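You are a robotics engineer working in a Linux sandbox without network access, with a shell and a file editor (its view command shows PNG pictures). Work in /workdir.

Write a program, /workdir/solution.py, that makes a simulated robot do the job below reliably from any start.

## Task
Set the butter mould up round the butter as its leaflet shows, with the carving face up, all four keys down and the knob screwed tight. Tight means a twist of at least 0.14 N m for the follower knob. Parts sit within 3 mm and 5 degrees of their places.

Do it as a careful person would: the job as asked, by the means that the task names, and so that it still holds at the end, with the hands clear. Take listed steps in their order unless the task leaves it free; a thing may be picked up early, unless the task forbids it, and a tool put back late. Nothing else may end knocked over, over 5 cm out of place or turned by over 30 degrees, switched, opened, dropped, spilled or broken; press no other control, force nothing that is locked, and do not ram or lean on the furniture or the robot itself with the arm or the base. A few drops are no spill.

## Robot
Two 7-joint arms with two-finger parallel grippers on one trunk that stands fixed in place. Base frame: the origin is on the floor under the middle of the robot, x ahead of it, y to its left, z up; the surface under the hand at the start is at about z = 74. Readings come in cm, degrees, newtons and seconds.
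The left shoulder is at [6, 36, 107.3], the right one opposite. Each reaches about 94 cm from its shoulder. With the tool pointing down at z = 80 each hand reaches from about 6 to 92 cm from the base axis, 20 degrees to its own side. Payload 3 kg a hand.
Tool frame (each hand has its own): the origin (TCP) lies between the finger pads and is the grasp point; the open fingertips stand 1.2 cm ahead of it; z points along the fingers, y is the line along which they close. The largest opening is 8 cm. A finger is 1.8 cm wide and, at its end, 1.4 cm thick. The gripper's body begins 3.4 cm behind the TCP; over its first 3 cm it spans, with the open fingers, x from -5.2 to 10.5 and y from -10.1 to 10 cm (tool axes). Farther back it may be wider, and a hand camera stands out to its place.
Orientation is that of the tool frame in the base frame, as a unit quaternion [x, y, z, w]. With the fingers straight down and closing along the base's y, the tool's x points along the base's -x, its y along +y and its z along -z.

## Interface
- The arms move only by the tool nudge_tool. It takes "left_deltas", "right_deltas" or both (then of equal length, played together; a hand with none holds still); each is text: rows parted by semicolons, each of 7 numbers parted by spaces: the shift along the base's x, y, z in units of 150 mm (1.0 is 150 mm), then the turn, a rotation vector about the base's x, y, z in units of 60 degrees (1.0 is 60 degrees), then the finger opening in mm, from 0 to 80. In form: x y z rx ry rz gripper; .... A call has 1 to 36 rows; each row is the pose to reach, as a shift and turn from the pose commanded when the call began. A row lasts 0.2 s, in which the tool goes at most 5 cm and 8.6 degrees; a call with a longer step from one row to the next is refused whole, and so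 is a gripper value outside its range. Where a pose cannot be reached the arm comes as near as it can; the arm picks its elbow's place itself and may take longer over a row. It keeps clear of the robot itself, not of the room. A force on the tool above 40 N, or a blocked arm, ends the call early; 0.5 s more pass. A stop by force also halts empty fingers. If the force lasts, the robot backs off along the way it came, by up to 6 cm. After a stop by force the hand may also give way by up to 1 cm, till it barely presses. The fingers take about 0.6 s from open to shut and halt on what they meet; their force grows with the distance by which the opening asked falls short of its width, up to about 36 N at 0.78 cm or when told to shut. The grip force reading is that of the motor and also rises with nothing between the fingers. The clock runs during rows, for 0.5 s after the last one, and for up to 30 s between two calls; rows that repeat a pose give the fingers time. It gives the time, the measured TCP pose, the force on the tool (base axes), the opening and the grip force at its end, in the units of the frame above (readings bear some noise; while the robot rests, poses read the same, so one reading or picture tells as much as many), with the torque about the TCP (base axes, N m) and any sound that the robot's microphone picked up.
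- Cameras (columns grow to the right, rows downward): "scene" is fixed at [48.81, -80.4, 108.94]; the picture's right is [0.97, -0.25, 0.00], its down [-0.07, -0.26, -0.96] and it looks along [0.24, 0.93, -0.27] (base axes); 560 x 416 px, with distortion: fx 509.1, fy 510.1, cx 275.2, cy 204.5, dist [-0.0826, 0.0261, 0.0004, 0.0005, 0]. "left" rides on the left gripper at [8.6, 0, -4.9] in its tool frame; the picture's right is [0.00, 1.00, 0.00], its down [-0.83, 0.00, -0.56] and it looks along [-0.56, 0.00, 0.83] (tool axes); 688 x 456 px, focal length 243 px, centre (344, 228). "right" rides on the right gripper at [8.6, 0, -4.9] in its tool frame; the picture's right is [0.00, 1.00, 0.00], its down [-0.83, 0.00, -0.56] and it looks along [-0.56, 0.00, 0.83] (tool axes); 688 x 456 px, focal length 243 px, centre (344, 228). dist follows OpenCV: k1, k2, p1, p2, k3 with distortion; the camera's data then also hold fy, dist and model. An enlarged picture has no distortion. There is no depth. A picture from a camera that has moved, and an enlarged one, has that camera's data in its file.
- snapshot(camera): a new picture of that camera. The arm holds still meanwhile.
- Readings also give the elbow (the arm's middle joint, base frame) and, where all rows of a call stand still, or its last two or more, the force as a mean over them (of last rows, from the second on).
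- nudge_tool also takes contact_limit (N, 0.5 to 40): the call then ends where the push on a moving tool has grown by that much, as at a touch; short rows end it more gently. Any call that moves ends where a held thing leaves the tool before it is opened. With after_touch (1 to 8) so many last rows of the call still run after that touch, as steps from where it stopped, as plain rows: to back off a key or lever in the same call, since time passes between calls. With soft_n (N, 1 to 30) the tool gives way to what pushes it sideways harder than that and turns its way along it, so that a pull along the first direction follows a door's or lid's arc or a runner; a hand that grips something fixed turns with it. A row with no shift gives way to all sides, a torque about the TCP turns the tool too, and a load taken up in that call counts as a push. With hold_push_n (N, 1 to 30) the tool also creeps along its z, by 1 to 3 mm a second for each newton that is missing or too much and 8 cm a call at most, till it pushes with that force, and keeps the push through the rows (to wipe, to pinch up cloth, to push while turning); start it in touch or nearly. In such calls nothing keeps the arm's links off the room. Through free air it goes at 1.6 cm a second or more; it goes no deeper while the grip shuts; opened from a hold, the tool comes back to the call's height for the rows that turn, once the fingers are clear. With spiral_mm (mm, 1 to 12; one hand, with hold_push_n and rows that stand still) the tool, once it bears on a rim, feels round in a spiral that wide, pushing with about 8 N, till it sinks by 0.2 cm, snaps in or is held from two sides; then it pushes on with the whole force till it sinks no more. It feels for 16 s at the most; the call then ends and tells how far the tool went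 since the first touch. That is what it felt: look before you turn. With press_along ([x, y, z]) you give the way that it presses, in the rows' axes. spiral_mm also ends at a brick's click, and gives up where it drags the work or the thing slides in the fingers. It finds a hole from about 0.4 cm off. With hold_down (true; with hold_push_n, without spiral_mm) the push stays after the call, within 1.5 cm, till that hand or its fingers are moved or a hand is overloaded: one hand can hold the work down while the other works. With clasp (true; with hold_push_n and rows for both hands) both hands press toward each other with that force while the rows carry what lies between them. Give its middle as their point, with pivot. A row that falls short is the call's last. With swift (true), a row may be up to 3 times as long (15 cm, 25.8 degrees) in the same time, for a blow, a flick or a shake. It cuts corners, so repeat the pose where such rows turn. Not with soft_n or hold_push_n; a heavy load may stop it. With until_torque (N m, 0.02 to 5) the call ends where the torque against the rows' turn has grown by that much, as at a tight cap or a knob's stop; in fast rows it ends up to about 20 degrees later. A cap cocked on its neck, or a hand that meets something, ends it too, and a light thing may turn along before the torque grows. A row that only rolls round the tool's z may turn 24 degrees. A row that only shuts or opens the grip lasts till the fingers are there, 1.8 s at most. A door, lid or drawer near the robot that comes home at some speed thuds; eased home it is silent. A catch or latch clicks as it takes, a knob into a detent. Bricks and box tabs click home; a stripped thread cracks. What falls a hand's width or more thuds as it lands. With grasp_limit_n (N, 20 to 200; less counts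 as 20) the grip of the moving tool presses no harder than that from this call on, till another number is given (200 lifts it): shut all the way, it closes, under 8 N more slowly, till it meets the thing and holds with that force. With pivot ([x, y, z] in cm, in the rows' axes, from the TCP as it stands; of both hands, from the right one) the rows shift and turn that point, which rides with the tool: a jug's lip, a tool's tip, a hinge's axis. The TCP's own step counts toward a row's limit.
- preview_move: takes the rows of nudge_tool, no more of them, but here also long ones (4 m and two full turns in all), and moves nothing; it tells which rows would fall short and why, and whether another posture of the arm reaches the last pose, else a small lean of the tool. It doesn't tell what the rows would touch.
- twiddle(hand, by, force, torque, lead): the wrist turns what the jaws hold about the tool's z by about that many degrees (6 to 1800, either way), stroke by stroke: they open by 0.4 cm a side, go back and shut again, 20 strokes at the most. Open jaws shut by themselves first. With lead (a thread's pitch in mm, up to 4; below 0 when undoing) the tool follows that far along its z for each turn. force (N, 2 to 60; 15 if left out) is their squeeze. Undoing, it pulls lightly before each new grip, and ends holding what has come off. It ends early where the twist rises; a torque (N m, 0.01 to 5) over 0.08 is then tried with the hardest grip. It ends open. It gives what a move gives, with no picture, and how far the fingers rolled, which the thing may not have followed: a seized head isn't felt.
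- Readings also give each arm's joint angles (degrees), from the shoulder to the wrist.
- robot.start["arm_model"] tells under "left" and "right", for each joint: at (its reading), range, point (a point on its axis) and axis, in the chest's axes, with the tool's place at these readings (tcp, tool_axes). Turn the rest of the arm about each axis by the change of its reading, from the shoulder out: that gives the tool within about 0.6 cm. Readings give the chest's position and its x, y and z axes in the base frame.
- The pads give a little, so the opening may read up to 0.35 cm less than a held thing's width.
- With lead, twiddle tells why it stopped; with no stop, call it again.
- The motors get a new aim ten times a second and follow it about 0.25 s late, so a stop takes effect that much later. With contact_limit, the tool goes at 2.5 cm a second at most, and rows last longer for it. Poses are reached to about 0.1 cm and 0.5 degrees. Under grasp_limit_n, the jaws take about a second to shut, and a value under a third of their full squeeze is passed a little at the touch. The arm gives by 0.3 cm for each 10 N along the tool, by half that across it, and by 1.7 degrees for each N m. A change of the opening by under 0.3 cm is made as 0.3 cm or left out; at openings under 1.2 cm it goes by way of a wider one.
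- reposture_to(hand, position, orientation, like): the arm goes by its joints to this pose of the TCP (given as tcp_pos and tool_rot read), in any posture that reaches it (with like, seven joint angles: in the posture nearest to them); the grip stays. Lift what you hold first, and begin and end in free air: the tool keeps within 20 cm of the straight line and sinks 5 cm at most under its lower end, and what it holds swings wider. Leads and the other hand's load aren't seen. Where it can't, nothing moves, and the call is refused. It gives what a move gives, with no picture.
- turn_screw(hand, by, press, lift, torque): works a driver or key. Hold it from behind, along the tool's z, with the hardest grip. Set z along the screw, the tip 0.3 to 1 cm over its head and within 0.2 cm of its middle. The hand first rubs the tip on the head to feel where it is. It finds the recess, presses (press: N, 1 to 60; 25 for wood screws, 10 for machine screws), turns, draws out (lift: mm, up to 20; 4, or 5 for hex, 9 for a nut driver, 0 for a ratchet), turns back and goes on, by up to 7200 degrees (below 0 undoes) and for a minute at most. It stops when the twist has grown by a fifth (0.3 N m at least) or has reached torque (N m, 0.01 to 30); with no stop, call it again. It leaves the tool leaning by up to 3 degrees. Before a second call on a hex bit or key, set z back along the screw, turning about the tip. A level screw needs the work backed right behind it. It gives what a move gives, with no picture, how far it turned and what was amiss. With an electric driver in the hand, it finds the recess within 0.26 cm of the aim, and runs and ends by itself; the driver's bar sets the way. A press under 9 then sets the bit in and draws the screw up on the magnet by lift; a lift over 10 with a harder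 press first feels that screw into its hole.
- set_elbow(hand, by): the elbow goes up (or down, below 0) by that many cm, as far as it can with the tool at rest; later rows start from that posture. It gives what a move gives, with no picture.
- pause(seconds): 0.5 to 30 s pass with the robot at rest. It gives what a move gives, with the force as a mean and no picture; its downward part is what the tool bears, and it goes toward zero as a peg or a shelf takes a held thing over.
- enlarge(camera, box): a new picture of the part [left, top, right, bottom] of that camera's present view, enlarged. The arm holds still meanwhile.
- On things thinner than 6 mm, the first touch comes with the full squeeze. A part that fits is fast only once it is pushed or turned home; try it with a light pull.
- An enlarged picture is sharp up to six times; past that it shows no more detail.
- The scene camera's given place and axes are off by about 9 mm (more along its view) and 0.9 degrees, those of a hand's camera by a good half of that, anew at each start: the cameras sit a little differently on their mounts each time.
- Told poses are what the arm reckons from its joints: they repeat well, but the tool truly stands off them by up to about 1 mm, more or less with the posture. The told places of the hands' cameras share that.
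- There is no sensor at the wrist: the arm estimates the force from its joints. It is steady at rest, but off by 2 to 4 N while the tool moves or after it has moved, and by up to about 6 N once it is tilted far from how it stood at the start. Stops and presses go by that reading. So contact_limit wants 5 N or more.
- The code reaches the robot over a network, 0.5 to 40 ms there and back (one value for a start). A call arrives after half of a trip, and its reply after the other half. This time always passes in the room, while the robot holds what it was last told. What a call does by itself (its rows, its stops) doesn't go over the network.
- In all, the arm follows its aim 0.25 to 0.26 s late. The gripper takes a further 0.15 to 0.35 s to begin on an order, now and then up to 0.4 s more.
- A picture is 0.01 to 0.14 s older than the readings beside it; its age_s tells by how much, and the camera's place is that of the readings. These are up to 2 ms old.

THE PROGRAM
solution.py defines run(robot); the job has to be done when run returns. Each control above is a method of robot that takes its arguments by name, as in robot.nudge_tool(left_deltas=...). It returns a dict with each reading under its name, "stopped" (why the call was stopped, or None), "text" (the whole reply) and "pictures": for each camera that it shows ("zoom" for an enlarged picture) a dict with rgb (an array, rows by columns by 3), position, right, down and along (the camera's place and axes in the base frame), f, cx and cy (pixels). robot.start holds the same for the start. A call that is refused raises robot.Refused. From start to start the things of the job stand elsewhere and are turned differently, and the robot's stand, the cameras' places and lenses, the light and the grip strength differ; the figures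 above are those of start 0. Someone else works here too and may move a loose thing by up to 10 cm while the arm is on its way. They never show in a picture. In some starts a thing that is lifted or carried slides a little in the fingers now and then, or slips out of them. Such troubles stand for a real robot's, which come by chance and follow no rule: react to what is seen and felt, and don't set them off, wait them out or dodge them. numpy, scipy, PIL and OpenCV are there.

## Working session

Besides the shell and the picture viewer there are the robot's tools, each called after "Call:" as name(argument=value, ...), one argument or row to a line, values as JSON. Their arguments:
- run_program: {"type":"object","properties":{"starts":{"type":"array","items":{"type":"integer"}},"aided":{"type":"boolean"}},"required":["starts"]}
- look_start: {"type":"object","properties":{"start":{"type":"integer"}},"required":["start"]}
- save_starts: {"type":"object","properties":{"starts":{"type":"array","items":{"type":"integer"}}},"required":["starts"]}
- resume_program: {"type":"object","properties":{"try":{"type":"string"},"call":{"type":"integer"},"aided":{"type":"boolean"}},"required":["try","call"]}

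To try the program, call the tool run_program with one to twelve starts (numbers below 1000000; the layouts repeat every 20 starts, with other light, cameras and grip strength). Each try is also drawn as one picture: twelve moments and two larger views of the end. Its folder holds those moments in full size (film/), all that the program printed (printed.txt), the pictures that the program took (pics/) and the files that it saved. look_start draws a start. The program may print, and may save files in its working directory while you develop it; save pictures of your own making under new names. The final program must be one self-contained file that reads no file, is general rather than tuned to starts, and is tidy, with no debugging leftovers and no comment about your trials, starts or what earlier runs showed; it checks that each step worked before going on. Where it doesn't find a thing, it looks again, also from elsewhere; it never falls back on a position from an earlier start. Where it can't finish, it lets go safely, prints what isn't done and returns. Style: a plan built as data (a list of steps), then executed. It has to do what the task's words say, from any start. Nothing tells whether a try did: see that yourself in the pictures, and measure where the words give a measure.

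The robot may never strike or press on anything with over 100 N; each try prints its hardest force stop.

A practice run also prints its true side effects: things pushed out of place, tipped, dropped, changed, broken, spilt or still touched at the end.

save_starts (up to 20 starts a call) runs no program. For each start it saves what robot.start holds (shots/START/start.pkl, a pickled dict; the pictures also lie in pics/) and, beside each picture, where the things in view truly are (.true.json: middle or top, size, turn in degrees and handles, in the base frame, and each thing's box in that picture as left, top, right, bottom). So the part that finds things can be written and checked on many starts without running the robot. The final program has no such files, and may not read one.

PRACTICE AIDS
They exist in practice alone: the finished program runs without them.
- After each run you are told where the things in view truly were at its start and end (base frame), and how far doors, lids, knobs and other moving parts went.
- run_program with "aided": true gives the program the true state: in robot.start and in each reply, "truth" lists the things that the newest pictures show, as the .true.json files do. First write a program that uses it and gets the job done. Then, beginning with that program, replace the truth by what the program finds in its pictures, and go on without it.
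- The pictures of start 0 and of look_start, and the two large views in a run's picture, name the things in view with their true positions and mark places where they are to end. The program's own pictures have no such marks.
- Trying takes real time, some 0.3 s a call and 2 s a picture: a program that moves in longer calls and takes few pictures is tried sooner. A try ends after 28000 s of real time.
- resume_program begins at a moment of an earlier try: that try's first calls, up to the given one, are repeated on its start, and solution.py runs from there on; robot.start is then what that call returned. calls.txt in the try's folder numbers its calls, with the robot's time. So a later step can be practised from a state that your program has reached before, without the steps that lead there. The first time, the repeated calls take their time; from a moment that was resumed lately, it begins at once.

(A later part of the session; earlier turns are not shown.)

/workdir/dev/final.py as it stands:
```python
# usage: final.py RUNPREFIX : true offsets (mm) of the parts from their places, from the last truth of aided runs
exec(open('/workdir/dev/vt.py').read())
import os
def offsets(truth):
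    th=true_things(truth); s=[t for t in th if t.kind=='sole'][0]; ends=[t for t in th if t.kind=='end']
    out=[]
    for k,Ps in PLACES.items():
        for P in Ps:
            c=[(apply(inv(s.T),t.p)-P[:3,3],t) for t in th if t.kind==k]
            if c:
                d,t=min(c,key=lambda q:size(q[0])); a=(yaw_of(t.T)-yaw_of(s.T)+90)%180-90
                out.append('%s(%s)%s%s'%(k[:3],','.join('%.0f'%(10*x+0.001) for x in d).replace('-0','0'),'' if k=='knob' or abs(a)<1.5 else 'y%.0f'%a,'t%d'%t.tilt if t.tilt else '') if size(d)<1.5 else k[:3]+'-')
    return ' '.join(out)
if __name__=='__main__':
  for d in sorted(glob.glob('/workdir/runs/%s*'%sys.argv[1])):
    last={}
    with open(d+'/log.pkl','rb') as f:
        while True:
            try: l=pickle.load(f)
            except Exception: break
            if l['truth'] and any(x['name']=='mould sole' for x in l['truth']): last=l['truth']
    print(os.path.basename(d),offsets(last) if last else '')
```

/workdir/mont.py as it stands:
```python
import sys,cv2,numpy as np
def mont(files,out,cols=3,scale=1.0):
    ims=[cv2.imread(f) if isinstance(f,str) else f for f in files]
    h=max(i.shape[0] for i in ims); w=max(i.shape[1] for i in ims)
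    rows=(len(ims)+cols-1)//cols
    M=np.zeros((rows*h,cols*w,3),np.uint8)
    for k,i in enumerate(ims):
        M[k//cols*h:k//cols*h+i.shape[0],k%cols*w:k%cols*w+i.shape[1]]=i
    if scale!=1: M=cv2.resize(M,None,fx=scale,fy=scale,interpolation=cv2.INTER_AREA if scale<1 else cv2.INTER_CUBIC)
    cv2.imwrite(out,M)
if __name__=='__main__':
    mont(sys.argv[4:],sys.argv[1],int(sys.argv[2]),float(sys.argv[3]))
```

```bash
cd /workdir; cat src/c_vision.py
```

```text
# ---------------------------------------------------------------- seeing

COARSE, FINE = (0.8, 0.5, 0.25, 0.1, 0.05), (0.3, 0.15, 0.08, 0.05)
GAMMA = 2.2


class Mount:
    """How a hand's camera truly sits, as a correction to its told pose (in the camera's axes)."""

    def __init__(self):
        self.error, self.known = np.zeros(6), False


class View:
    """One picture of a hand's camera; the blockers are the robot's own parts that may be in it."""

    def __init__(self, picture, mount, blockers):
        axes = Rotation.from_matrix(np.array([picture[k] for k in ("right", "down", "along")]).T).as_matrix()
        self.told = pose(picture["position"], axes)
        self.f, self.middle = picture["f"], np.array([picture["cx"], picture["cy"]]) - 0.5
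        self.rgb = np.asarray(picture["rgb"])[..., :3]
        self.smooth = cv2.GaussianBlur(self.rgb.astype(np.float32), (0, 0), 0.8)
        self.mount, self.blockers = mount, blockers
        self.error = np.zeros(6)

    @property
    def T(self):
        return self.told @ moved(np.eye(4), self.mount.error + self.error)

    @property
    def eye(self):
        return self.T[:3, 3]

    def project(self, points):
        q = apply(inv(self.T), points)
        return q[..., :2] / np.maximum(q[..., 2:], 0.1) * self.f + self.middle

    def shows(self, points, others=(), margin=4):
        """Which points are in the picture and behind neither the fingers nor the other things."""
        pixels = self.project(points)
        seen = np.all((pixels > margin) & (pixels < np.array(self.rgb.shape[1::-1]) - 1 - margin), axis=1)
        for blockers, grown in ((bodies(others), 0.0), (self.blockers, 0.15)):
            for shape, T in blockers:
                seen[seen] = ~shape.hides(apply(inv(T), self.eye), apply(inv(T), points[seen]), grown)
        return seen

    def edge_points(self, thing, others=()):
        index = thing.shape.outline(apply(inv(thing.T), self.eye))
        return index[self.shows(apply(thing.T, thing.shape.points[index]), [t for t in others if t is not thing])]

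    def mean_hue(self, name, points):
        """Not a number where too few of the points show."""
        u, v = self.project(points[self.shows(points)]).round().astype(int).T
        return hue_of(self.smooth[v, u], name).mean() if len(u) > 3 else np.nan

    def across(self, points, tangents):
        """Pixels of edge points, and the unit normals of their edges in the picture."""
        pixels = self.project(points)
        along = unit(self.project(points + 0.01 * tangents) - pixels)
        return pixels, along[..., ::-1] * [-1, 1]

    def edge_strength(self, pixels, normals, reach):
        """Offsets along the normals, how much of an edge lies at each (0 to 1), and how steeply the light changes there."""
        offsets = np.arange(-reach - 1, reach + 1.01, 0.5)
        line = pixels[:, None] + offsets[:, None] * normals[:, None]
        colours = 0
        for aside in (-2.0, 0.0, 2.0):
            at = (line + aside * (normals[:, ::-1] * [1, -1])[:, None]).astype(np.float32)
            colours = colours + cv2.remap(self.smooth, at[..., 0], at[..., 1], cv2.INTER_LINEAR,
                                          borderMode=cv2.BORDER_REPLICATE) / 3
        level = cv2.blur(colours, (13, 1))[:, 1:-1] + 12
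        strength = np.linalg.norm(contrast((colours[:, 2:] - colours[:, :-2]) / level), axis=-1)
        return offsets[1:-1], strength, strength * level.mean(-1) * (colours[:, 1:-1].mean(-1) + 1) ** (GAMMA - 1)


def contrast(change):
    """Relative changes of red, green and blue as one of brightness and two of hue, which count more."""
    return change @ np.array([[0.4, 2.0, 0.0], [0.4, -2.0, -1.0], [0.2, 0.0, 1.0]], np.float32)


def match_edges(view, thing, index, tolerance):
    """For each edge point the likeliest edge of the picture: its pixel, normal and weight."""
    points = apply(thing.T, thing.shape.points[index])
    pixels, normals = view.across(points, thing.shape.tangents[index] @ thing.T[:3, :3].T)
    scale = view.f / np.linalg.norm(points - view.eye, axis=1)
    sigma = np.maximum(tolerance * scale, 1.2)
    offsets, strength, steepness = view.edge_strength(pixels, normals, min(40, np.ceil(2.5 * sigma.max())))
    before, here, after = strength[:, :-2], strength[:, 1:-1], strength[:, 2:]
    merit = (here >= before) * (here > after) * here ** 2 / (here ** 2 + 0.05 ** 2) * here ** 0.25
    merit = merit * np.exp(-0.5 * (offsets[1:-1] / sigma[:, None]) ** 2)
    k = (np.arange(len(index)), merit.argmax(1))
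    a, b, c = [np.log(steepness[k[0], k[1] + i] + 1e-9) for i in range(3)]
    offset = offsets[1:-1][k[1]] + np.clip(0.25 * (a - c) / np.minimum(a - 2 * b + c, -1e-9), -1, 1)
    weight = here[k] ** 2 / (here[k] ** 2 + 0.04 ** 2) * (merit[k] > 0.01)
    return pixels + offset[:, None] * normals, normals, weight * thing.shape.weights[index], sigma


class Prior:
    """What is known of a thing's pose before a fit: its spread along and about the given axes."""

    def __init__(self, T, shift, turn, axes=np.eye(3)):
        self.T = T
        frame = np.kron(np.eye(2), axes)
        self.information = frame @ np.diag(np.r_[np.broadcast_to(shift, 3), np.broadcast_to(turn, 3)] ** -2.0) @ frame.T


def on_table(thing, spread, slack=1.0):
    """The prior of a thing that lies flat on the table; the slack allows for a camera that is not calibrated."""
    return Prior(flat(*thing.p[:2], TABLE, yaw_of(thing.T)), (spread, spread, 0.08 * slack), (0.15 * slack, 0.15 * slack, 8 * spread))


def seated(rider, carrier):
    seat = carrier.T @ rider.seat
    return Prior(seat, *PLAY[rider.kind], seat[:3, :3])


def fit(views, priors, others=(), tolerances=FINE, calibrate=False):
    """Moves the things (the keys of priors, with their riders) until their edges lie on those of the pictures.

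    With several views each may shift by the arm's error; with calibrate the cameras' mounts are fitted too.
    Once those are known, the riders may move within their play.
    Returns for each thing and rider how many of its visible edge points were found, and their number.
    """
    carriers = {t: carrier for carrier in priors for t in [carrier] + carrier.riders}
    scene = list(carriers) + [t for t in others if t not in carriers]
    spreads = {v: np.repeat([0.04, 0.06], 3) for v in views if len(views) > 1}
    spreads.update({v.mount: np.repeat([0.5, 0.6], 3) for v in views if calibrate})
    for stage, tolerance in enumerate(tolerances):
        playing = [t for t in carriers if t not in priors and views[0].mount.known and tolerance <= 0.5]
        if stage % 2 == 0:
            visible = {(v, t): v.edge_points(t, scene) for v in views for t in carriers}
        for _ in range(2):
            matches = [(v, t, i) + match_edges(v, t, i, tolerance) for (v, t), i in visible.items() if len(i)]
            for _ in range(3):
                support = fit_step(matches, carriers, {t: seated(t, carriers[t]) for t in playing} | priors, spreads)
    return support


def fit_step(matches, carriers, priors, spreads):
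    slot = {x: slice(6 * i, 6 * i + 6) for i, x in enumerate(list(priors) + list(spreads))}
    H, g = np.zeros((6 * len(slot),) * 2), np.zeros(6 * len(slot))
    support = {t: np.zeros(2) for t in carriers}
    for view, thing, index, pixels, normals, weight, sigma in matches:
        T = view.T
        points = apply(thing.T, thing.shape.points[index])
        q = apply(inv(T), points)
        miss = np.sum((pixels - view.project(points)) * normals, 1)
        pull = np.c_[normals, -np.sum(normals * q[:, :2], 1) / q[:, 2]] * view.f / q[:, 2:]
        push = pull @ T[:3, :3].T
        J = np.zeros((len(index), len(g)))
        for x in (thing, carriers[thing]):
            if x in slot:
                J[:, slot[x]] = np.c_[push, np.radians(np.cross(points - x.p, push))]
        for x in (view, view.mount):
            if x in slot:
                J[:, slot[x]] = -np.c_[pull, np.radians(np.cross(q, pull))]
        w = weight / (1 + (miss / (0.6 * sigma)) ** 2) ** 2 / np.maximum(sigma, 1.5) ** 2
        H += J.T @ (J * w[:, None])
        g += J.T @ (w * miss)
        support[thing] += np.sum(weight * (np.abs(miss) < 0.9 * sigma)), thing.shape.weights[index].sum()
    for thing, prior in priors.items():
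        H[slot[thing], slot[thing]] += prior.information
        g[slot[thing]] += prior.information @ step_between(thing.T, prior.T)
    for x, spread in spreads.items():
        H[slot[x], slot[x]] += np.diag(spread ** -2.0)
        g[slot[x]] -= x.error / spread ** 2
    step = np.linalg.solve(H, g)
    for thing in priors:
        thing.move_to(moved(thing.T, step[slot[thing]]))
    for x in spreads:
        x.error = x.error + step[slot[x]]
    return support


def share_found(*supports):
    """The share of the visible edges that were found; too few of them count against it.

    Of several things the worst are left out, up to a third of the edges, since they may be off their places.
    """
    supports = np.array(sorted(supports, key=lambda support: support[0] / max(support[1], 1e-6)))
    hits, count = supports[np.cumsum(supports[:, 1]) >= supports[:, 1].sum() / 3].sum(0)
    return hits / max(count, 20.0)


def hue_of(rgb, name):
    r, g, b = np.moveaxis(np.log(rgb + 4), -1, 0)
    return {"red": r - g - 0.6 * (g - b), "yellow": g - b - 1.6 * np.maximum(r - g, 0), "dark": -g,
            "blue": np.clip(b - r, -0.3, 0.2), "white": np.minimum(r, b)}[name]


def onto_level(points, eye, z):
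    """Where the rays from the eye through the points meet the level z."""
    return eye + (points - eye) * ((z - eye[2]) / np.minimum(points[..., 2:] - eye[2], -0.1))


def patch_probes(kind, T, eye):
    """Points that the eye sees within the thing's coloured patch, and points just around it."""
    patch = apply(T, KINDS[kind].patch)
    ring = onto_level(patch, eye, patch[:, 2].mean())
    ring = ring[ConvexHull(ring[:, :2], qhull_options="QJ").vertices]
    ring = np.vstack([ring, ring[:1]])
    run = np.r_[0, np.cumsum(np.linalg.norm(np.diff(ring, axis=0), axis=1))]
    ring = np.array([np.interp(np.linspace(0, run[-1], 16, endpoint=False), run, c) for c in ring.T]).T
    outward = unit(np.cross(np.roll(ring, -1, 0) - np.roll(ring, 1, 0), Z))
    return ring + (ring.mean(0) - ring) * np.tile([0.3, 0.6], 8)[:, None], ring + 0.8 * outward


def hue_merit(picture, kind, T):
    """From -1 to 1: how well the hue of a thing that lies so stands out from what is around it.

    A side and the back of the plate are coloured like the table; they only must not be blue.
    """
    inside, around = patch_probes(kind, T, picture.eye)
    if kind == "side" or kind == "plate" and tilt_of(T) > 60:
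        return np.clip(-picture.mean_hue("blue", inside) / 0.3, -1, 0.85)
    hue = KINDS[kind].hue
    return np.clip((picture.mean_hue(hue, inside) - picture.mean_hue(hue, around)) / KINDS[kind].contrast, -1, 1)


class Overhead:
    """A view redrawn as a map of a part of the table, in which a shape can be slid about."""

    CELL, STRIDE, MARGIN, DIRECTIONS = 0.2, 0.4, 16.0, 12

    def __init__(self, view, middle, reach, known):
        self.view, self.eye, self.middle = view, view.eye, np.r_[middle[:2], TABLE]
        self.shifts = [np.arange(-r, r + 0.01, self.STRIDE) for r in reach]
        self.half = np.add(reach, self.MARGIN)
        xs, ys = [np.arange(-half, half, self.CELL) for half in self.half]
        grid = self.middle + xs[:, None, None] * X + ys[None, :, None] * Y
        pixels = view.project(grid).astype(np.float32)
        detail = max(0.8, 0.4 * self.CELL * view.f / size(self.middle - self.eye))
        picture = cv2.GaussianBlur(view.rgb.astype(np.float32), (0, 0), detail)
        self.rgb = cv2.remap(picture, pixels[..., 0], pixels[..., 1], cv2.INTER_LINEAR, borderMode=cv2.BORDER_REPLICATE)
        coarse = grid[::3, ::3]
        seen = view.shows(coarse.reshape(-1, 3)).reshape(coarse.shape[:2])
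        self.seen = seen.repeat(3, 0).repeat(3, 1)[:len(xs), :len(ys)]
        level = cv2.blur(self.rgb, (5, 5)) + 12
        dx, dy = [contrast(np.gradient(self.rgb, axis=k) / level) for k in (0, 1)]
        angles = np.arange(self.DIRECTIONS) * np.pi / self.DIRECTIONS
        change = np.array([np.linalg.norm(dx * float(np.cos(a)) + dy * float(np.sin(a)), axis=-1) for a in angles])
        change = np.maximum(change - 1.5 * np.roll(change, self.DIRECTIONS // 2, 0), 0)
        edges = np.array([cv2.blur(cv2.dilate(c / (c + 0.05), np.ones((3, 3))), (3, 3)) for c in change])
        self.edges = np.where(self.seen & ~self.explained(known), edges, 0.2).astype(np.float32)
        self.hues = {}

    def cells(self, points, k, shifts):
        """The map's rows (k = 0) or columns in which the points show, for each of their shifts along that axis."""
        scale = (TABLE - self.eye[2]) / np.minimum(points[:, 2:] - self.eye[2], -0.1)
        at = self.eye[k] + (points[:, k:k + 1] + shifts - self.eye[k]) * scale - self.middle[k] + self.half[k]
        return np.clip(at / self.CELL + 0.5, 0, self.seen.shape[k] - 1).astype(int)

    def directions(self, points, tangents):
        along = onto_level(points + 0.01 * tangents, self.eye, 0) - onto_level(points, self.eye, 0)
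        return np.round(np.arctan2(along[:, 0], -along[:, 1]) * self.DIRECTIONS / np.pi).astype(int) % self.DIRECTIONS

    def explained(self, known):
        """For each direction, the cells that hold an edge of a known thing."""
        taken = np.zeros((self.DIRECTIONS,) + self.seen.shape, bool)
        for thing in known:
            index = self.view.edge_points(thing, known)
            points = apply(thing.T, thing.shape.points[index])
            direction = self.directions(points, thing.shape.tangents[index] @ thing.T[:3, :3].T)
            taken[direction, self.cells(points, 0, 0)[:, 0], self.cells(points, 1, 0)[:, 0]] = True
        return maximum_filter(taken, (3, 5, 5), mode=("wrap", "nearest", "nearest"))

    def gather(self, maps, which, points):
        """The mean of the maps at the points, for every shift of the points."""
        rows, columns = [self.cells(points, k, self.shifts[k]) for k in (0, 1)]
        return sum(maps[w][a][:, b] for w, a, b in zip(which, rows, columns)) / len(points)

    def mean_hue(self, name, points):
        if name not in self.hues:
            hue = hue_of(self.rgb, name)
            self.hues[name] = np.where(self.seen, hue, np.median(hue))
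        return self.gather(self.hues, [name] * len(points), points)

    def candidates(self, model, any_way_up):
        """Yields a score and a pose for the best places of a thing like the model, as if it lay on the table."""
        shape, rests, heights = KINDS[model.kind].shape, KINDS[model.kind].rests, (0,)
        if model.riders:
            shape, rests = model.shape_with_riders(), [(rot(Z, yaw_of(model.T) - 45), 90)]
        elif any_way_up:
            rests, heights = [rest for rest in ANY_WAY_UP if abs(rest[0][2, 0]) * shape.half[0] < 5.0], (1, 7)
        for (rest, headings), height in itertools.product(rests, heights):
            poses, best, which = [], -np.inf, 0
            for yaw in np.arange(0, headings, np.clip(45 / shape.radius, 3, 15)):
                R = rot(Z, yaw) @ rest
                T = resting(shape, R, self.middle + height * Z)
                index = shape.outline(apply(inv(T), self.eye))
                low = apply(T, shape.points[index])[:, 2] < TABLE + height + 10
                share = np.cumsum(shape.weights[index] * np.where(low, 1, 0.01))
                index = index[np.searchsorted(share, np.linspace(0, share[-1], 70, endpoint=False))]
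                points = apply(T, shape.points[index])
                score = self.gather(self.edges, self.directions(points, shape.tangents[index] @ R.T), points)
                score += 0.25 * hue_merit(self, model.kind, T)
                best, which = np.maximum(score, best), np.where(score > best, len(poses), which)
                poses.append(T)
            for i, j in np.argwhere(best == maximum_filter(best, 5)):
                T = shifted(poses[which[i, j]], (self.shifts[0][i], self.shifts[1][j], 0))
                centre = apply(T, shape.centre)
                yield best[i, j] - 0.02 * any_way_up * centre[2], shifted(T, onto_level(centre, self.eye, centre[2] - height) - centre)


def raised_onto(thing, eye, others):
    """The pose of a thing on the table, moved toward the eye until it lies on whatever stands there."""
    shifts = np.arange(10, -0.1, -0.2)[:, None] * (eye - thing.centre) / (eye[2] - thing.centre[2])
    feet = np.r_[thing.centre[:2], TABLE - 0.01] + shifts
    inside = np.any([feet[:, 2] < TABLE] + [t.shape.distance(apply(inv(t.T), feet)) < 0 for t in others], axis=0)
    return shifted(thing.T, shifts[inside.argmax()])


def settle(views, thing, others):
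    """Fits a roughly placed thing; returns how sure it is that it lies there (about 0 to 1)."""
    slack = 1.0 if views[0].mount.known else 8.0
    prior = on_table(thing, 1.5, slack) if thing.kind in FITTINGS else Prior(thing.T, (1.5, 1.5, 0.8), (8, 8, 15))
    share = share_found(*fit(views, {thing: prior}, others, COARSE).values())
    merits = [merit for merit in (hue_merit(v, thing.kind, thing.T) for v in views) if np.isfinite(merit)]
    hue = 1.0 if thing.riders else np.mean(merits or 0.0)
    others, inner = [t for t in others if t is not thing], apply(thing.T, thing.shape.inner)
    clash = np.any([inner[:, 2] < TABLE] + [t.shape.distance(apply(inv(t.T), inner)) < 0 for t in others], axis=0)
    afloat = clearance(bodies([thing]), bodies(others), lowest(bodies([thing])) - TABLE)
    return 0.75 * share + 0.25 * hue - 0.5 * max(0.0, clash.mean() - 0.3) - 0.1 * max(0.0, afloat - 1.0)


def refine(views, thing, others):
    """Like settle, but where the fit stays poor it begins again from a little aside."""
    start, results = thing.T, []
    toward_eye = unit(views[0].eye - thing.centre)
    for aside in [0 * X] + [s * 0.8 * d for d in (X, Y, toward_eye, 2 * toward_eye) for s in (-1, 1)]:
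        thing.move_to(shifted(start, aside))
        results.append((settle(views, thing, others), thing.T))
        if results[-1][0] > 0.82:
            break
    sureness, T = max(results, key=lambda result: result[0])
    thing.move_to(T)
    return sureness


def search(view, model, middle, reach, others, any_way_up):
    """The likeliest things like the model within reach (along x and y) of the middle, each with how sure it is."""
    found = Overhead(view, middle, reach, others).candidates(model, any_way_up)
    results, twins = [], [t for t in others if t.kind == model.kind]
    for _, T in sorted(found, key=lambda candidate: -candidate[0])[:4 if model.riders else 30 if any_way_up else 8]:
        thing = model.copy_at(T)
        if model.kind not in FITTINGS:
            thing.T = raised_onto(thing, view.eye, others)
        sureness = settle([view], thing, others)
        if all(size(thing.centre - t.centre) > 1 for t in twins):
            results.append((sureness, thing))
    return sorted(results, key=lambda result: -result[0])
```

```bash
cd /workdir; cat dev/vt.py dev/hooks.py dev/show.py; cat dev/rep.sh; ls runs | tail -12
```

```text
import sys,pickle,time,glob
sys.path.insert(0,'/workdir')
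for f in sorted(glob.glob('/workdir/src/[a-g]_*.py')): exec(compile(open(f).read(),f,'exec'))
from mont import mont
np.set_printoptions(precision=3,suppress=True,linewidth=170)
KIND={'mould sole':'sole','mould end':'end','mould side':'side','mould key':'key','carved print plate':'plate','butter block':'butter','mould follower':'follower','follower knob':'knob','mould rack':'rack','mould parts board':'board','mould leaflet':'leaflet'}
TR=pickle.load(open('/workdir/truths.pkl','rb'))
def true_things(lst):
    out=[]
    for t in lst:
        if t['name'] in KIND:
            c=t['centre']; out.append(Thing(KIND[t['name']],flat(c[0],c[1],c[2]-t['size'][2]/2,t['yaw'])))
            out[-1].tilt=t['tilt']
    return out
def draw(v,things,scale=1,others=(),gain=1.0):
    im=cv2.resize(np.clip(255*(v.rgb[...,::-1]/255.)**(1/gain),0,255).astype(np.uint8),None,fx=scale,fy=scale,interpolation=cv2.INTER_CUBIC)
    for t in things:
        i=v.edge_points(t,list(things)+list(others))
        for p in v.project(apply(t.T,t.shape.points[i])):
            q=(p+0.5)*scale-0.5
            cv2.circle(im,(int(q[0]*16),int(q[1]*16)),14,(0,255,0),-1,cv2.LINE_AA,4)
    return im
def load_views(path,mounts):
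    out=[]
    for l in pickle.load(open(path,'rb')):
        h=l['cam']
        if h=='scene': continue
        v=View(l['pic'],mounts[h],fingers(pose(*l['poses'][h]),l['gaps'][h])); v.tag=l['tag']; v.hand=h; v.log=l; out.append(v)
    return out

def start_views(s):
    d=pickle.load(open(f'/workdir/shots/{s}/start.pkl','rb'))
    return [View(d['pictures'][h],Mount(),fingers(pose(d[h+'_tcp_pos'],Rotation.from_quat(d[h+'_tool_rot']).as_matrix()),8)) for h in('left','right')]

def load_log(path,mounts=None):
    mounts=mounts or {'left':Mount(),'right':Mount()}
    out=[]
    for l in pickle.load(open(path,'rb')):
        T=l['told']; pic=dict(right=T[:3,0],down=T[:3,1],along=T[:3,2],position=T[:3,3],f=l['f'],cx=l['middle'][0]+0.5,cy=l['middle'][1]+0.5,rgb=l['rgb'])
        v=View(pic,mounts[l['hand']],fingers(l['tool'],l['gap'])+gripper(l['otool'],l['ogap'])); v.tag=l['tag']; v.hand=l['hand']; v.log=l; out.append(v)
    return out

def load_run(run,which=None):
    """views of a dev run: v.before / v.after are lists of Things"""
    path=glob.glob('/workdir/runs/%s*/log.pkl'%run)[0]; out={}
    with open(path,'rb') as f:
        while True:
            try: l=pickle.load(f)
            except EOFError: break
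            if which is not None and l['tag'] not in which: continue
            T=l['told']; m=Mount(); m.error=l['mount']; m.known=bool(np.any(m.error))
            pic=dict(right=T[:3,0],down=T[:3,1],along=T[:3,2],position=T[:3,3],f=l['f'],cx=l['middle'][0]+0.5,cy=l['middle'][1]+0.5,rgb=cv2.imdecode(l['rgb'],1))
            v=View(pic,m,fingers(l['tool'],l['gap'])+gripper(l['otool'],l['ogap'])); v.log=l; v.n=l['tag']
            v.before=[Thing(k,T) for k,T in l['before']]; v.after=[Thing(k,T) for k,T in l['after']]; out[l['tag']]=v
    return out

class Fake:
    def __init__(s,n=0): s.start=pickle.load(open(f'/workdir/shots/{n}/start.pkl','rb'))
def job_from(things,n=0):
    j=Job(Fake(n)); j.things=things; return j

# ======== dev hooks
import pickle, time, functools, traceback, copy
np.set_printoptions(precision=2,suppress=True,linewidth=200)
KIND={'mould sole':'sole','mould end':'end','mould side':'side','mould key':'key','carved print plate':'plate','butter block':'butter','mould follower':'follower','follower knob':'knob','mould rack':'rack','mould parts board':'board','mould leaflet':'leaflet'}
_f=open('log.txt','w'); _p=open('log.pkl','wb'); G={'job':None,'n':0,'depth':0,'calls':0,'truth':None,'view':None}
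def log(*a): print(' '*G['depth'],*a,file=_f,flush=True)
def fmt(a):
    if isinstance(a,Thing): return '%s@%s/%.0f/t%.0f'%(a.kind,a.centre,yaw_of(a.T),tilt_of(a.T))
    if isinstance(a,Hand): return a.name
    if isinstance(a,Grasp): return 'G(p%s z%s y%s w%.1f r%d o%s)'%(a.T[:3,3],a.T[:3,2],a.T[:3,1],a.width,a.roll,a.opening)
    if isinstance(a,View): return 'v%d'%a.n
    if isinstance(a,(float,np.floating)): return '%.2f'%a
    if isinstance(a,np.ndarray): return str(a[:3,3] if a.shape==(4,4) else a)
    if isinstance(a,(list,tuple)): return '['+','.join(map(fmt,a[:3]))+']'
    if isinstance(a,(str,int,bool,np.bool_)) or a is None: return str(a)
    return '.'
def trace(cls,name,pre=False,post=None):
    f=getattr(cls,name)
    @functools.wraps(f)
    def g(self,*a,**k):
        if pre: log('>',name,*map(fmt,a),'call',G['calls'],'t',G['job'].hands[0].readings['t']); G['depth']+=1
        t0=time.process_time()
        try: r=f(self,*a,**k)
        except Trouble as e:
            if not getattr(e,'seen',0): log('!!',name,e); e.seen=1
            raise
        finally: G['depth']-=pre
        dt=time.process_time()-t0
        if post: log(name,post(self,a,r),'(%.0fs)'%dt if dt>3 else '')
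        return r
    setattr(cls,name,g)
def vs_truth(t):
    c=[np.array(x['centre']) for x in (G['truth'] or []) if KIND.get(x['name'])==t.kind]
    return 'true%+s'%(min(c,key=lambda q:size(q-t.centre))-t.centre) if c else ''
_fit=fit
def fit(views,priors,others=(),*a,**k):
    before={t:t.T for t in priors}; r=_fit(views,priors,others,*a,**k); G['support']=r; G['step']={t:step_between(before[t],t.T) for t in priors}; return r
def sup(): return ' '.join('%s %.0f/%.0f'%(t.kind[:3],*s) for t,s in G['support'].items() if s[1]>0)
def flush_view():
    if G['view']:
        d=G['view']; d['after']=[(t.kind,t.T) for t in G['job'].things]; pickle.dump(d,_p); _p.flush(); G['view']=None
_view=Hand.view
def view(self,other,points=None):
    flush_view(); aim=self.aim; v=_view(self,other,points); G['aimerr']=step_between(aim,self.aim); v.n=G['n']; G['n']+=1
    G['view']=dict(tag=v.n,hand=self.name,told=v.told,f=v.f,middle=v.middle,rgb=cv2.imencode('.png',v.rgb)[1],tool=self.tool,gap=self.gap,otool=other.tool,ogap=other.gap,mount=self.mount.error.copy(),before=[(t.kind,t.T) for t in G['job'].things],truth=G['truth'],held=self.held and G['job'].things.index(self.held))
    return v
Hand.view=view
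_take=Hand.take_in
def take_in(self,reply):
    if not reply: return _take(self,reply)
    flush_view(); r=_take(self,reply); n=self.name
    extra=[l.replace('the force on the tool changed by as much as was asked','touch').split('; the commanded')[0][:200] for l in r['text'].split('\n') if not l.startswith(('left_','right_','t:','chest','left joints','right joints','stops so far','fingers rolled','strokes'))]
    extra=[e for e in extra if not e.startswith('stops')]
    if extra or G.get('verbose'): log('   *',n,self.tool[:3,3],'F',r[n+'_ft_force'],'gap',self.gap,r[n+'_grip_force'],extra)
    return r
Hand.take_in=take_in
class Spy:
    def __init__(s,r): s.r=r; s.start=r.start; s.Refused=r.Refused
    def __getattr__(s,name):
        def call(**k):
            G['calls']+=1; G['last']=name; r=getattr(s.r,name)(**k)
            if r.get('truth'): G['truth']=r['truth']
            return r
        return call
_init=Job.__init__
def init(self,robot): G['job']=self; _init(self,robot)
Job.__init__=init
for n in("hang_on_tenons","slide_home","fit_part","survey","bring_sole_near","relocate","draw_nearer","drag","pass_on","put_down","screw_down","recover","inspect","stand_clear"):
    if hasattr(Job,n): trace(Job,n,True)
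trace(Job,'best_in',post=lambda s,a,r:'%s %.2f %s'%(a[1].kind,r[0],fmt(r[1])))
trace(Job,'calibrate',post=lambda s,a,r:'%s %s %s'%(a[0].name,a[0].mount.error,sup()))
trace(Job,'confirm',post=lambda s,a,r:'%s %s %s step%s %s %s'%(fmt(a[0]),r,fmt(a[1]),list(G['step'].values())[0],sup(),vs_truth(a[1])))
trace(Job,'measure_hold',post=lambda s,a,r:'%s tcp%s lean%s %s %s'%(fmt(a[1]),inv(a[0].hold)[:3,3],inv(a[0].hold)[:3,2],sup(),vs_truth(a[0].held)))
_bring=Job.target
def target(s,k,n): G['target']=_bring(s,k,n); return G['target']
Job.target=target
def off(s,part):
    t=G['target']; return step_between(t.place,turned_like(inv(t.base.T)@part.T,t.place))
trace(Job,'measure',post=lambda s,a,r:'off%s F%s ae%s'%(off(s,a[0].held),a[0].force,G['aimerr'][:3]))
trace(Job,'choose_pick',post=lambda s,a,r:'%s %s J%s'%(fmt(a[0]),fmt(r),r[0] and np.array(r[0].posture(r[1].tool(a[0].T)))))
trace(Job,'examine',post=lambda s,a,r:'%s %s %s %s'%(fmt(r),fmt(a[0]),sup(),vs_truth(a[0])))
trace(Job,'free_slide',post=lambda s,a,r:fmt(r))
trace(Job,'misfit',post=lambda s,a,r:'%s %.2f %s %s %s'%(fmt(a[0]),r,list(G['step'].values())[0],sup(),vs_truth(a[1])))
_gg=Hand.grip_gently; _sq=Hand.squeeze
def sq(s,o):
    F=_sq(s,o); G['soft'].append('%.2f>%.2f/%.1f'%(o,s.gap,np.mean(F))); return F
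Hand.squeeze=sq
def gg(s,w,st):
    G['soft']=[]
    try: _gg(s,w,st)
    finally:
        a=G['soft']; G['soft']=None
        log('closings %.0fN n%d'%(st,len(a)),*a[::-1])
Hand.grip_gently=gg
_grip=Hand.grip
def grip(s,o,**k):
    _grip(s,o,**k)
    if G.get('soft') is None: log('grip %s %.2f gap %.2f N %.1f'%(s.name,s.opening,s.gap,s.grip_force))
Hand.grip=grip
#trace(Hand,'grip',post=lambda s,a,r:'%s %.2f gap %.2f N %.1f'%(s.name,s.opening,s.gap,s.readings[s.name+'_grip_force']))
_run=run
def run(robot):
    try: _run(Spy(robot))
    except Exception as e:
        log(traceback.format_exc()); print('EXC',repr(e)[:200])
    flush_view(); log('end, calls',G['calls'],'cpu %.0f'%time.process_time())
# usage: show.py RUN n[b|r][:x0,y0,x1,y1] ...  -> v/show.png  (b: before, r: raw)
exec(open('/workdir/dev/vt.py').read())
import re
specs=[re.match(r'(\d+)([br]?)(?::(.*))?',a).groups() for a in sys.argv[2:]]
vs=load_run(sys.argv[1],[int(s[0]) for s in specs]); ims=[]
for n,m,box_ in specs:
    v=vs[int(n)]; th=[] if m=='r' else v.before if m=='b' else v.after
    sc=1
    if box_: b=[int(x) for x in box_.split(',')]; sc=min(688/(b[2]-b[0]),456/(b[3]-b[1]))
    im=draw(v,th,sc)
    if box_: im=im[int(b[1]*sc):int(b[3]*sc),int(b[0]*sc):int(b[2]*sc)]
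    c=np.zeros((456,688,3),np.uint8); im=im[:456,:688]; c[:im.shape[0],:im.shape[1]]=im
    cv2.putText(c,n+m,(5,20),0,0.7,(0,255,255),2); ims.append(c)
while len(ims)%2 and len(ims)>1: ims.append(0*ims[0])
cv2.imwrite('/workdir/v/show.png',np.vstack([np.hstack(ims[i:i+2]) for i in range(0,len(ims),2)]))
#!/bin/bash
# usage: dev/rep.sh RUNPREFIX [maxlines]
cd /workdir; python3 dev/final.py $1 2>/dev/null
for d in runs/$1*; do echo "== $d"; grep '!!\|closings\|> relocate\|> put_down\|> draw_nearer\|> pass_on\|Error' $d/log.txt | sed 's/; the commanded.*//; s/^ *//; s/ call [0-9]* t.*//' | cut -c1-130 | head -${2:-8}; done
065_start118
065_start119
065_start126
065_start128
065_start130
065_start141
066_start141
067_start146
067_start148
067_start150
067_start153
067_start157
```

```bash
cd /workdir; cat src/d_arm.py
```

```text
# ---------------------------------------------------------------- the arms

DOWN = np.diag([-1.0, 1.0, -1.0])
LENS = pose((8.6, 0, -4.9), rot(Y, -34.22) @ rot(Z, 90))
UPPER_ARM, FOREARM, FOREARM_DROOP, WRIST_BACK, WRIST_ASIDE = 32.66, 39.28, 12.1, 20.7, 8.8
LEAST_JAW_STEP, SOFT_GRIP_N, WEAK_JAWS_N = 0.31, 3.0, 24.5
ROW_UNITS = np.repeat([15.0, 60.0], 3)


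class Trouble(Exception):
    """Something did not go as planned."""


def square_to(v, axis):
    return unit(v - (v @ axis) * axis)


def lean_and_yaw(T):
    """The tool's orientation as a yaw of the downward tool and then a lean (a rotation vector)."""
    lean = unit(np.cross(-Z, T[:3, 2])) * np.degrees(np.arccos(np.clip(-T[2, 2], -1, 1)))
    return lean, yaw_of(rot(lean, -1.0) @ T[:3, :3] @ DOWN)


def tool_at(p, yaw=0.0, lean=(0, 0, 0)):
    return pose(p, rot(lean, 1.0) @ rot(Z, yaw) @ DOWN)


def backed(T, by):
    return shifted(T, -by * T[:3, 2])


class Hand:
    def __init__(self, robot, name, readings):
        self.robot, self.name, self.readings = robot, name, readings
        self.side = 1 if name == "left" else -1
        chest = pose(readings["chest position"], np.transpose(readings["chest axes"]))
        self.shoulder = apply(chest, readings["arm_model"][name]["point"][0])
        self.parking = tool_at((52, 44 * self.side, TABLE + 32))
        self.reading_error = np.zeros(6)
        self.aim, self.opening = self.tool, min(self.gap, 8.0)
        self.mount = Mount()
        self.held, self.hold, self.width = None, None, 0.0

    @property
    def tool(self):
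        R = Rotation.from_quat(self.readings[self.name + "_tool_rot"]).as_matrix()
        return moved(pose(self.readings[self.name + "_tcp_pos"], R), self.reading_error)

    @property
    def gap(self):
        return self.readings[self.name + "_finger_gap"]

    @property
    def force(self):
        return np.array(self.readings[self.name + "_ft_force"])

    @property
    def grip_force(self):
        return self.readings[self.name + "_grip_force"]

    @property
    def has_lost_hold(self):
        return self.gap < max(self.width - 0.9, self.width / 2) or self.grip_force < 1.0

    @property
    def is_parked(self):
        return size(step_between(self.aim, self.parking)) < 2

    def bodies(self, T):
        return gripper(T, self.opening) + ([(self.held.shape, T @ self.hold)] if self.held else [])

    def posture(self, T):
        """With the elbow up: the wrist's distance from the shoulder, and the angles of the last three joints."""
        z = T[:3, 2]
        flange = T[:3, 3] - WRIST_BACK * z - self.shoulder
        back = square_to(-flange, z)
        for _ in range(3):
            wrist = flange + WRIST_ASIDE * back
            stretch = size(wrist)
            dip = np.arccos(min(1.0, (FOREARM ** 2 + stretch ** 2 - UPPER_ARM ** 2) / (2 * FOREARM * stretch)))
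            dip += np.radians(FOREARM_DROOP)
            forearm = np.cos(dip) * wrist / stretch - np.sin(dip) * square_to(Z, wrist / stretch)
            back = square_to(-forearm, z)
        twist = self.side * np.degrees(np.arctan2(back @ T[:3, 1], back @ T[:3, 0]))
        roll, bend = np.degrees(np.arccos(np.clip([square_to(z, forearm) @ square_to(-Z, forearm), forearm @ z], -1, 1)))
        return stretch, roll, bend, (twist + 225) % 360 - 225

    def reaches(self, T, spare=0.0):
        stretch, roll, bend, twist = self.posture(T)
        return 30 < stretch < 71.2 - spare and roll < min(70 + bend / 2, 3 * bend) and 15 < bend < 150 and -188 < twist < 98

    def take_in(self, reply):
        self.readings.update(reply)
        if self.held:
            self.held.move_to(self.tool @ self.hold)
        return reply

    def follow(self, poses, **options):
        """Goes through the poses, one a row; returns why it was stopped, or None."""
        while poses:
            count = 1
            while count < min(len(poses), 36) and size(step_between(self.aim, poses[count])[3:]) < 170:
                count += 1
            rows = [np.r_[step_between(self.aim, T) / ROW_UNITS, 10 * self.opening] for T in poses[:count]]
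            text = "; ".join(" ".join(f"{v:.5f}" for v in row) for row in rows)
            stopped = self.take_in(self.robot.nudge_tool(**{self.name + "_deltas": text}, **options))["stopped"]
            self.aim = self.tool if stopped else poses[count - 1]
            if stopped:
                return stopped
            poses = poses[count:]
        return None

    def route(self, stations, pace):
        return [T for A, B in zip((self.aim,) + stations, stations) for T in self.way(A, B, pace)]

    def way(self, A, B, pace=4.0):
        """Poses from A to B along a straight line, turning the way that the last joint allows."""
        (lean_a, yaw_a), (lean_b, yaw_b) = lean_and_yaw(A), lean_and_yaw(B)
        twist = self.side * (self.posture(B)[3] - self.posture(A)[3])
        turn = yaw_b - yaw_a + 360 * round((twist - yaw_b + yaw_a) / 360)
        count = int(max(size(B[:3, 3] - A[:3, 3]) / pace, (abs(turn) + size(lean_b - lean_a)) / min(8.0, 5 * pace))) + 1
        return [tool_at(A[:3, 3] + u * (B[:3, 3] - A[:3, 3]), yaw_a + u * turn, lean_a + u * (lean_b - lean_a))
                for u in np.arange(1, count + 1) / count]

    def feel(self, *stations, limit=8.0, pace=0.5):
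        """Goes slowly by way of the stations and stops at a touch; returns whether it was stopped."""
        return self.follow(self.route(stations, pace), contact_limit=limit) is not None

    def reach_in(self, *stations):
        """Feels its way to the last station, trying once more after a touch; returns whether it got there."""
        if self.feel(*stations):
            self.feel(stations[-1])
        return size((self.tool - stations[-1])[:3, 3]) < 0.3

    def go(self, *stations, pace=4.0):
        """Goes through free air by way of the stations."""
        for _ in range(3):
            stopped = self.follow(self.route(stations, pace))
            if stopped:
                raise Trouble(f"the {self.name} hand {stopped}")
            miss = step_between(self.tool, stations[-1])
            if size(miss[:3]) < 0.2 and size(miss[3:]) < 1.0:
                return
            self.aim, stations = self.tool, stations[-1:]
        raise Trouble(f"the {self.name} hand did not get where it was sent")

    def unwind(self):
        """Goes to the parking place by the joints, in a posture like that of the start."""
        self.take_in(self.robot.reposture_to(hand=self.name, position=self.parking[:3, 3].tolist(),
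                                             orientation=Rotation.from_matrix(self.parking[:3, :3]).as_quat().tolist(),
                                             like=self.robot.start[self.name + "_joint angles"]))
        self.aim = self.tool

    def grip(self, opening, **options):
        self.opening = float(np.clip(opening, 0, 8))
        self.follow([self.aim], **options)

    def open_if_empty(self):
        if not self.held:
            self.opening = 8.0

    def squeeze(self, opening):
        """Opens, and shuts to that opening by a last step that is the least the jaws make; returns grip forces read in turn."""
        at = self.aim
        self.grip(opening + 1.0, grasp_limit_n=20)
        for self.opening, T in ((opening + LEAST_JAW_STEP, backed(at, 0.2)), (opening, at)):
            self.follow([T])
            time.sleep(0.8)
        forces = []
        while len(forces) < 4 and min(forces, default=np.inf) > SOFT_GRIP_N - 0.7:
            self.take_in(self.robot.pause(seconds=0.5))
            forces.append(self.grip_force)
        return forces

    def grip_gently(self, width, strength):
        """Shuts on something soft again and again, each time further, until it holds.

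        Jaws that are stopped well short of the opening asked may answer with most of their force, so strong ones
        go on by a hair at a time once they touch. Weak ones hold only with a deep squeeze, and go there at once.
        """
        weak, least = strength < WEAK_JAWS_N, width - 0.52
        opening = width - 0.22 if weak else width + 0.06
        for _ in range(10 if weak else 120):
            forces = self.squeeze(opening)
            if len(forces) == 4 and np.mean(forces) > SOFT_GRIP_N and np.ptp(forces) < 2.5:
                return
            opening = (opening + least) / 2 if weak else max(least, opening - (0.003 if forces[-1] > 0.7 else 0.02))
        raise Trouble("the fingers get no hold")

    def window(self, points):
        """The part of the camera's picture that holds the points; None where that is nearly all of it."""
        wide = self.robot.start["pictures"][self.name]
        q = apply(inv(self.tool @ LENS), points)
        pixels = q[:, :2] / np.maximum(q[:, 2:], 0.1) * wide["f"] + [wide["cx"], wide["cy"]]
        frame = np.array(np.shape(wide["rgb"])[1::-1])
        low, high = np.clip(pixels.min(0) - 20, 0, frame), np.clip(pixels.max(0) + 20, 0, frame)
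        share = max(0.25, ((high - low) / frame).max())
        corner = np.clip((low + high - share * frame) / 2, 0, (1 - share) * frame)
        return [int(v) for v in np.r_[corner, corner + share * frame]] if share < 0.8 else None

    def view(self, other, points=None):
        """A picture of this hand's camera, enlarged round the points if any are given.

        From then on the tool's pose is reckoned as the camera's is, so that it agrees with what is seen.
        """
        window = points is not None and self.window(points)
        if window:
            picture = self.robot.enlarge(camera=self.name, box=window)["pictures"]["zoom"]
        else:
            picture = self.robot.snapshot(camera=self.name)["pictures"][self.name]
        view = View(picture, self.mount, fingers(self.tool, self.gap) + gripper(other.tool, other.gap))
        self.aim = view.told @ inv(LENS)
        self.reading_error += step_between(self.tool, self.aim)
        self.take_in({})
        return view


def viewpoint(target, distance, heading, slant=22.0):
    """The tool pose whose camera sees the target clear of the fingers, its line of sight slanting toward the heading."""
    R = rot(Z, heading) @ rot(Y, -slant) @ rot(Z, 90) @ rot(X, 180)
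    return pose(target - distance * R[:, 2], R @ rot(X, -12)) @ inv(LENS)
```

```bash
cd /workdir; awk '/> fit_part butter/{p=1} /> hang_on/{p=0} p' runs/067_start153/log.txt | cut -c1-210 | head -48; python3 dev/show.py 067_start153 59 60 61 64
```

```text
 > fit_part butter 0 call 167 t 347.3
  examine [v55,v56] butter@[ 81.34 -23.09  77.16]/160/t9 but 156/172 true[0.06 0.09 0.04] 
  choose_pick butter@[ 81.34 -23.09  77.16]/160/t9 [right,G(p[0.  0.  2.3] z[-0.17  0.   -0.98] y[0. 1. 0.] w5.4 r0 o8.0)] J[  68.32    3.96   53.64 -148.25] 
  confirm v57 True butter@[ 81.33 -23.08  77.16]/160/t9 step[-0.01  0.01  0.   -0.08  0.1   0.05] but 225/244 true[0.07 0.08 0.04] 
  confirm v58 True butter@[ 81.34 -23.09  77.16]/160/t9 step[ 0.01 -0.01  0.    0.09 -0.04 -0.04] but 239/257 true[0.06 0.09 0.04] 
  closings 41N n55 5.11>4.98/4.0 5.11>5.11/1.2 5.12>5.07/2.2 5.12>5.13/2.4 5.12>5.07/2.1 5.13>5.11/1.9 5.13>5.07/1.6 5.13>5.13/0.8 5.14>5.09/2.0 5.14>5.15/1.7 5.14>5.09/2.0 5.14>5.15/1.8 5.15>5.11/1.6 5.17>5.17
  measure_hold v59 tcp[-0.2  -0.02  2.44] lean[-0.17  0.01 -0.99] but 46/65 true[ 0.85 -0.24 -0.07] 
  measure_hold v60 tcp[-0.08 -0.02  2.62] lean[-0.17  0.02 -0.98] but 48/67 true[-0.66  0.08  0.03] 
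  confirm v60 True sole@[63.02  7.19 75.41]/177/t0 step[ 0.04  0.03 -0.01  0.05  0.02 -0.16] sol 61/73 end 85/145 pla 1/10 true[ 0.08  0.01 -0.01] 
  measure off[0.15 0.   7.36 0.75 0.22 0.36] F[-0.7 -2.9 -4.4] ae[0.01 0.05 0.03] 
  measure_hold v61 tcp[-0.14 -0.1   2.9 ] lean[-0.15  0.06 -0.99] but 43/67 true[-0.54  0.1  -0.24] 
  confirm v61 False sole@[63.02  7.19 75.41]/177/t0 step[ 0.02 -0.    0.01 -0.05 -0.    0.01] sol 49/57 end 11/11 end 41/124 true[ 0.08  0.01 -0.01] 
  !! measure the mould is not where it was
 > recover call 418 t 741.0
  > inspect call 419 t 745.5
   examine [v62,v63] sole@[63.09  7.29 75.48]/177/t0 sol 279/367 end 320/420 end 329/401 pla 450/503 true[ 0.01 -0.09 -0.08] 
   misfit [v62,v63] 0.06 [ 0.03  0.02  0.01 -0.14 -0.02  0.02] end 306/400 true[-0.01 -0.02 -0.08] 
   misfit [v62,v63] 0.33 [-0.23 -0.02  0.05 -0.1   0.34 -0.25] end 155/395 true[-0.1   0.02 -0.04] 
   misfit [v62,v63] 0.06 [ 0.06 -0.03 -0.01 -0.33 -0.11  0.16] pla 450/502 true[ 0.05  0.03 -0.03] 
 > fit_part butter 0 call 425 t 763.7
  measure_hold v64 tcp[ 0.57 -0.3   2.68] lean[-0.14  0.08 -0.99] but 24/82 true[ 0.18 -0.1  -1.01] 
  confirm v64 True sole@[63.02  7.2  75.46]/177/t0 step[-0.07 -0.09 -0.02  0.05 -0.08 -0.14] sol 85/96 end 153/205 pla 19/27 true[ 0.08  0.   -0.06] 
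  measure off[ 0.64 -0.34  7.75  0.99 -0.35 -0.39] F[-1.2 -1.8 -4.6] ae[0.01 0.07 0.  ] 
  measure_hold v65 tcp[ 0.55 -0.34  2.55] lean[-0.16  0.08 -0.98] but 46/70 true[ 0.17 -0.1  -1.12] 
  confirm v65 True sole@[63.05  7.19 75.42]/177/t0 step[ 0.03 -0.01 -0.03 -0.06  0.01 -0.03] sol 70/79 end 12/12 end 99/147 pla 23/29 true[ 0.05  0.01 -0.02] 
  measure off[-0.02  0.    1.29  0.37  0.91 -0.12] F[-1.3 -3.9 -1.4] ae[-0.02 -0.02  0.14] 
     * right [63.6   6.75 81.37] F [-1.2, -3.1, -2.9] gap 5.02 6.2 ['stopped in row 4 (right hand): touch']
  measure_hold v66 tcp[ 0.55 -0.34  2.51] lean[-0.18  0.1  -0.98] but 41/68 true[ 0.14 -0.22 -1.05] 
  confirm v66 True sole@[63.    7.17 75.45]/177/t0 step[-0.05 -0.02  0.03  0.05  0.03  0.1 ] sol 58/63 end 9/9 end 143/162 pla 13/15 true[ 0.1   0.03 -0.05] 
  measure off[-0.1   0.09  1.1   1.27  1.15 -0.13] F[-1.2 -3.1 -2.9] ae[-0.01  0.    0.01] 
  measure_hold v67 tcp[ 0.53 -0.33  2.55] lean[-0.19  0.1  -0.98] but 43/68 true[ 0.15 -0.1  -1.06] 
  confirm v67 True sole@[63.01  7.17 75.43]/177/t0 step[ 0.01 -0.   -0.02 -0.01 -0.02 -0.02] sol 60/66 end 9/9 end 134/165 pla 14/15 true[ 0.09  0.03 -0.03] 
  measure off[-0.07 -0.05  1.13 -0.3   0.89 -0.52] F[ 1.5 -1.6  0.3] ae[0.02 0.05 0.15] 
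     * right [63.5   6.9  81.17] F [-1.6, -3.4, -2.3] gap 5.05 7.3 ['stopped in row 5 (right hand): touch']
  measure_hold v68 tcp[ 0.5  -0.34  2.45] lean[-0.21  0.12 -0.97] but 43/69 true[ 0.12 -0.16 -1.  ] 
  confirm v68 True sole@[62.99  7.19 75.43]/177/t0 step[-0.02  0.02 -0.    0.    0.02  0.02] sol 58/64 end 8/8 end 120/153 pla 13/14 true[ 0.11  0.01 -0.03] 
  measure off[-0.02 -0.04  0.98  1.1   0.84 -0.17] F[-1.6 -3.4 -2.3] ae[-0.03 -0.   -0.01] 
  measure_hold v69 tcp[ 0.48 -0.33  2.47] lean[-0.22  0.11 -0.97] but 44/67 true[ 0.15 -0.19 -0.98] 
  confirm v69 True sole@[63.01  7.18 75.43]/177/t0 step[ 0.02 -0.01  0.   -0.   -0.02  0.02] sol 55/61 end 7/7 end 131/156 pla 13/14 true[ 0.09  0.02 -0.03] 
  measure off[-0.07  0.06  1.06 -0.6   0.53 -0.07] F[ 0.2 -2.2 -0.8] ae[ 0.03 -0.09  0.08] 
     * right [63.48  6.85 81.06] F [-0.7, -1.6, -2.0] gap 5.07 7.0 ['stopped in row 5 (right hand): touch']
  measure_hold v70 tcp[ 0.48 -0.34  2.35] lean[-0.23  0.11 -0.97] but 44/66 true[ 0.1  -0.19 -0.98] 
  confirm v70 True sole@[63.    7.18 75.4 ]/177/t0 step[-0.01  0.   -0.03 -0.    0.   -0.01] sol 57/63 end 8/8 end 118/150 pla 12/14 true[0.1  0.02 0.  ] 
  measure off[-0.02 -0.01  0.98  0.24  0.6   0.09] F[-0.7 -1.6 -2. ] ae[-0.03 -0.02 -0.02] 
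  measure_hold v71 tcp[ 0.46 -0.33  2.34] lean[-0.24  0.11 -0.97] but 45/66 true[ 0.11 -0.18 -0.96] 
  confirm v71 True sole@[63.01  7.19 75.42]/177/t0 step[0.01 0.01 0.02 0.02 0.01 0.01] sol 55/61 end 8/8 end 127/154 pla 13/14 true[ 0.09  0.01 -0.02] 
  measure off[-0.    0.09  1.04 -0.22  0.34 -0.06] F[-0.7 -0.1 -2.3] ae[-0.03 -0.08  0.05] 
     * right [63.47  6.88 81.11] F [0.2, -1.6, -1.3] gap 5.05 7.3 ['stopped in row 3 (right hand): touch']
```

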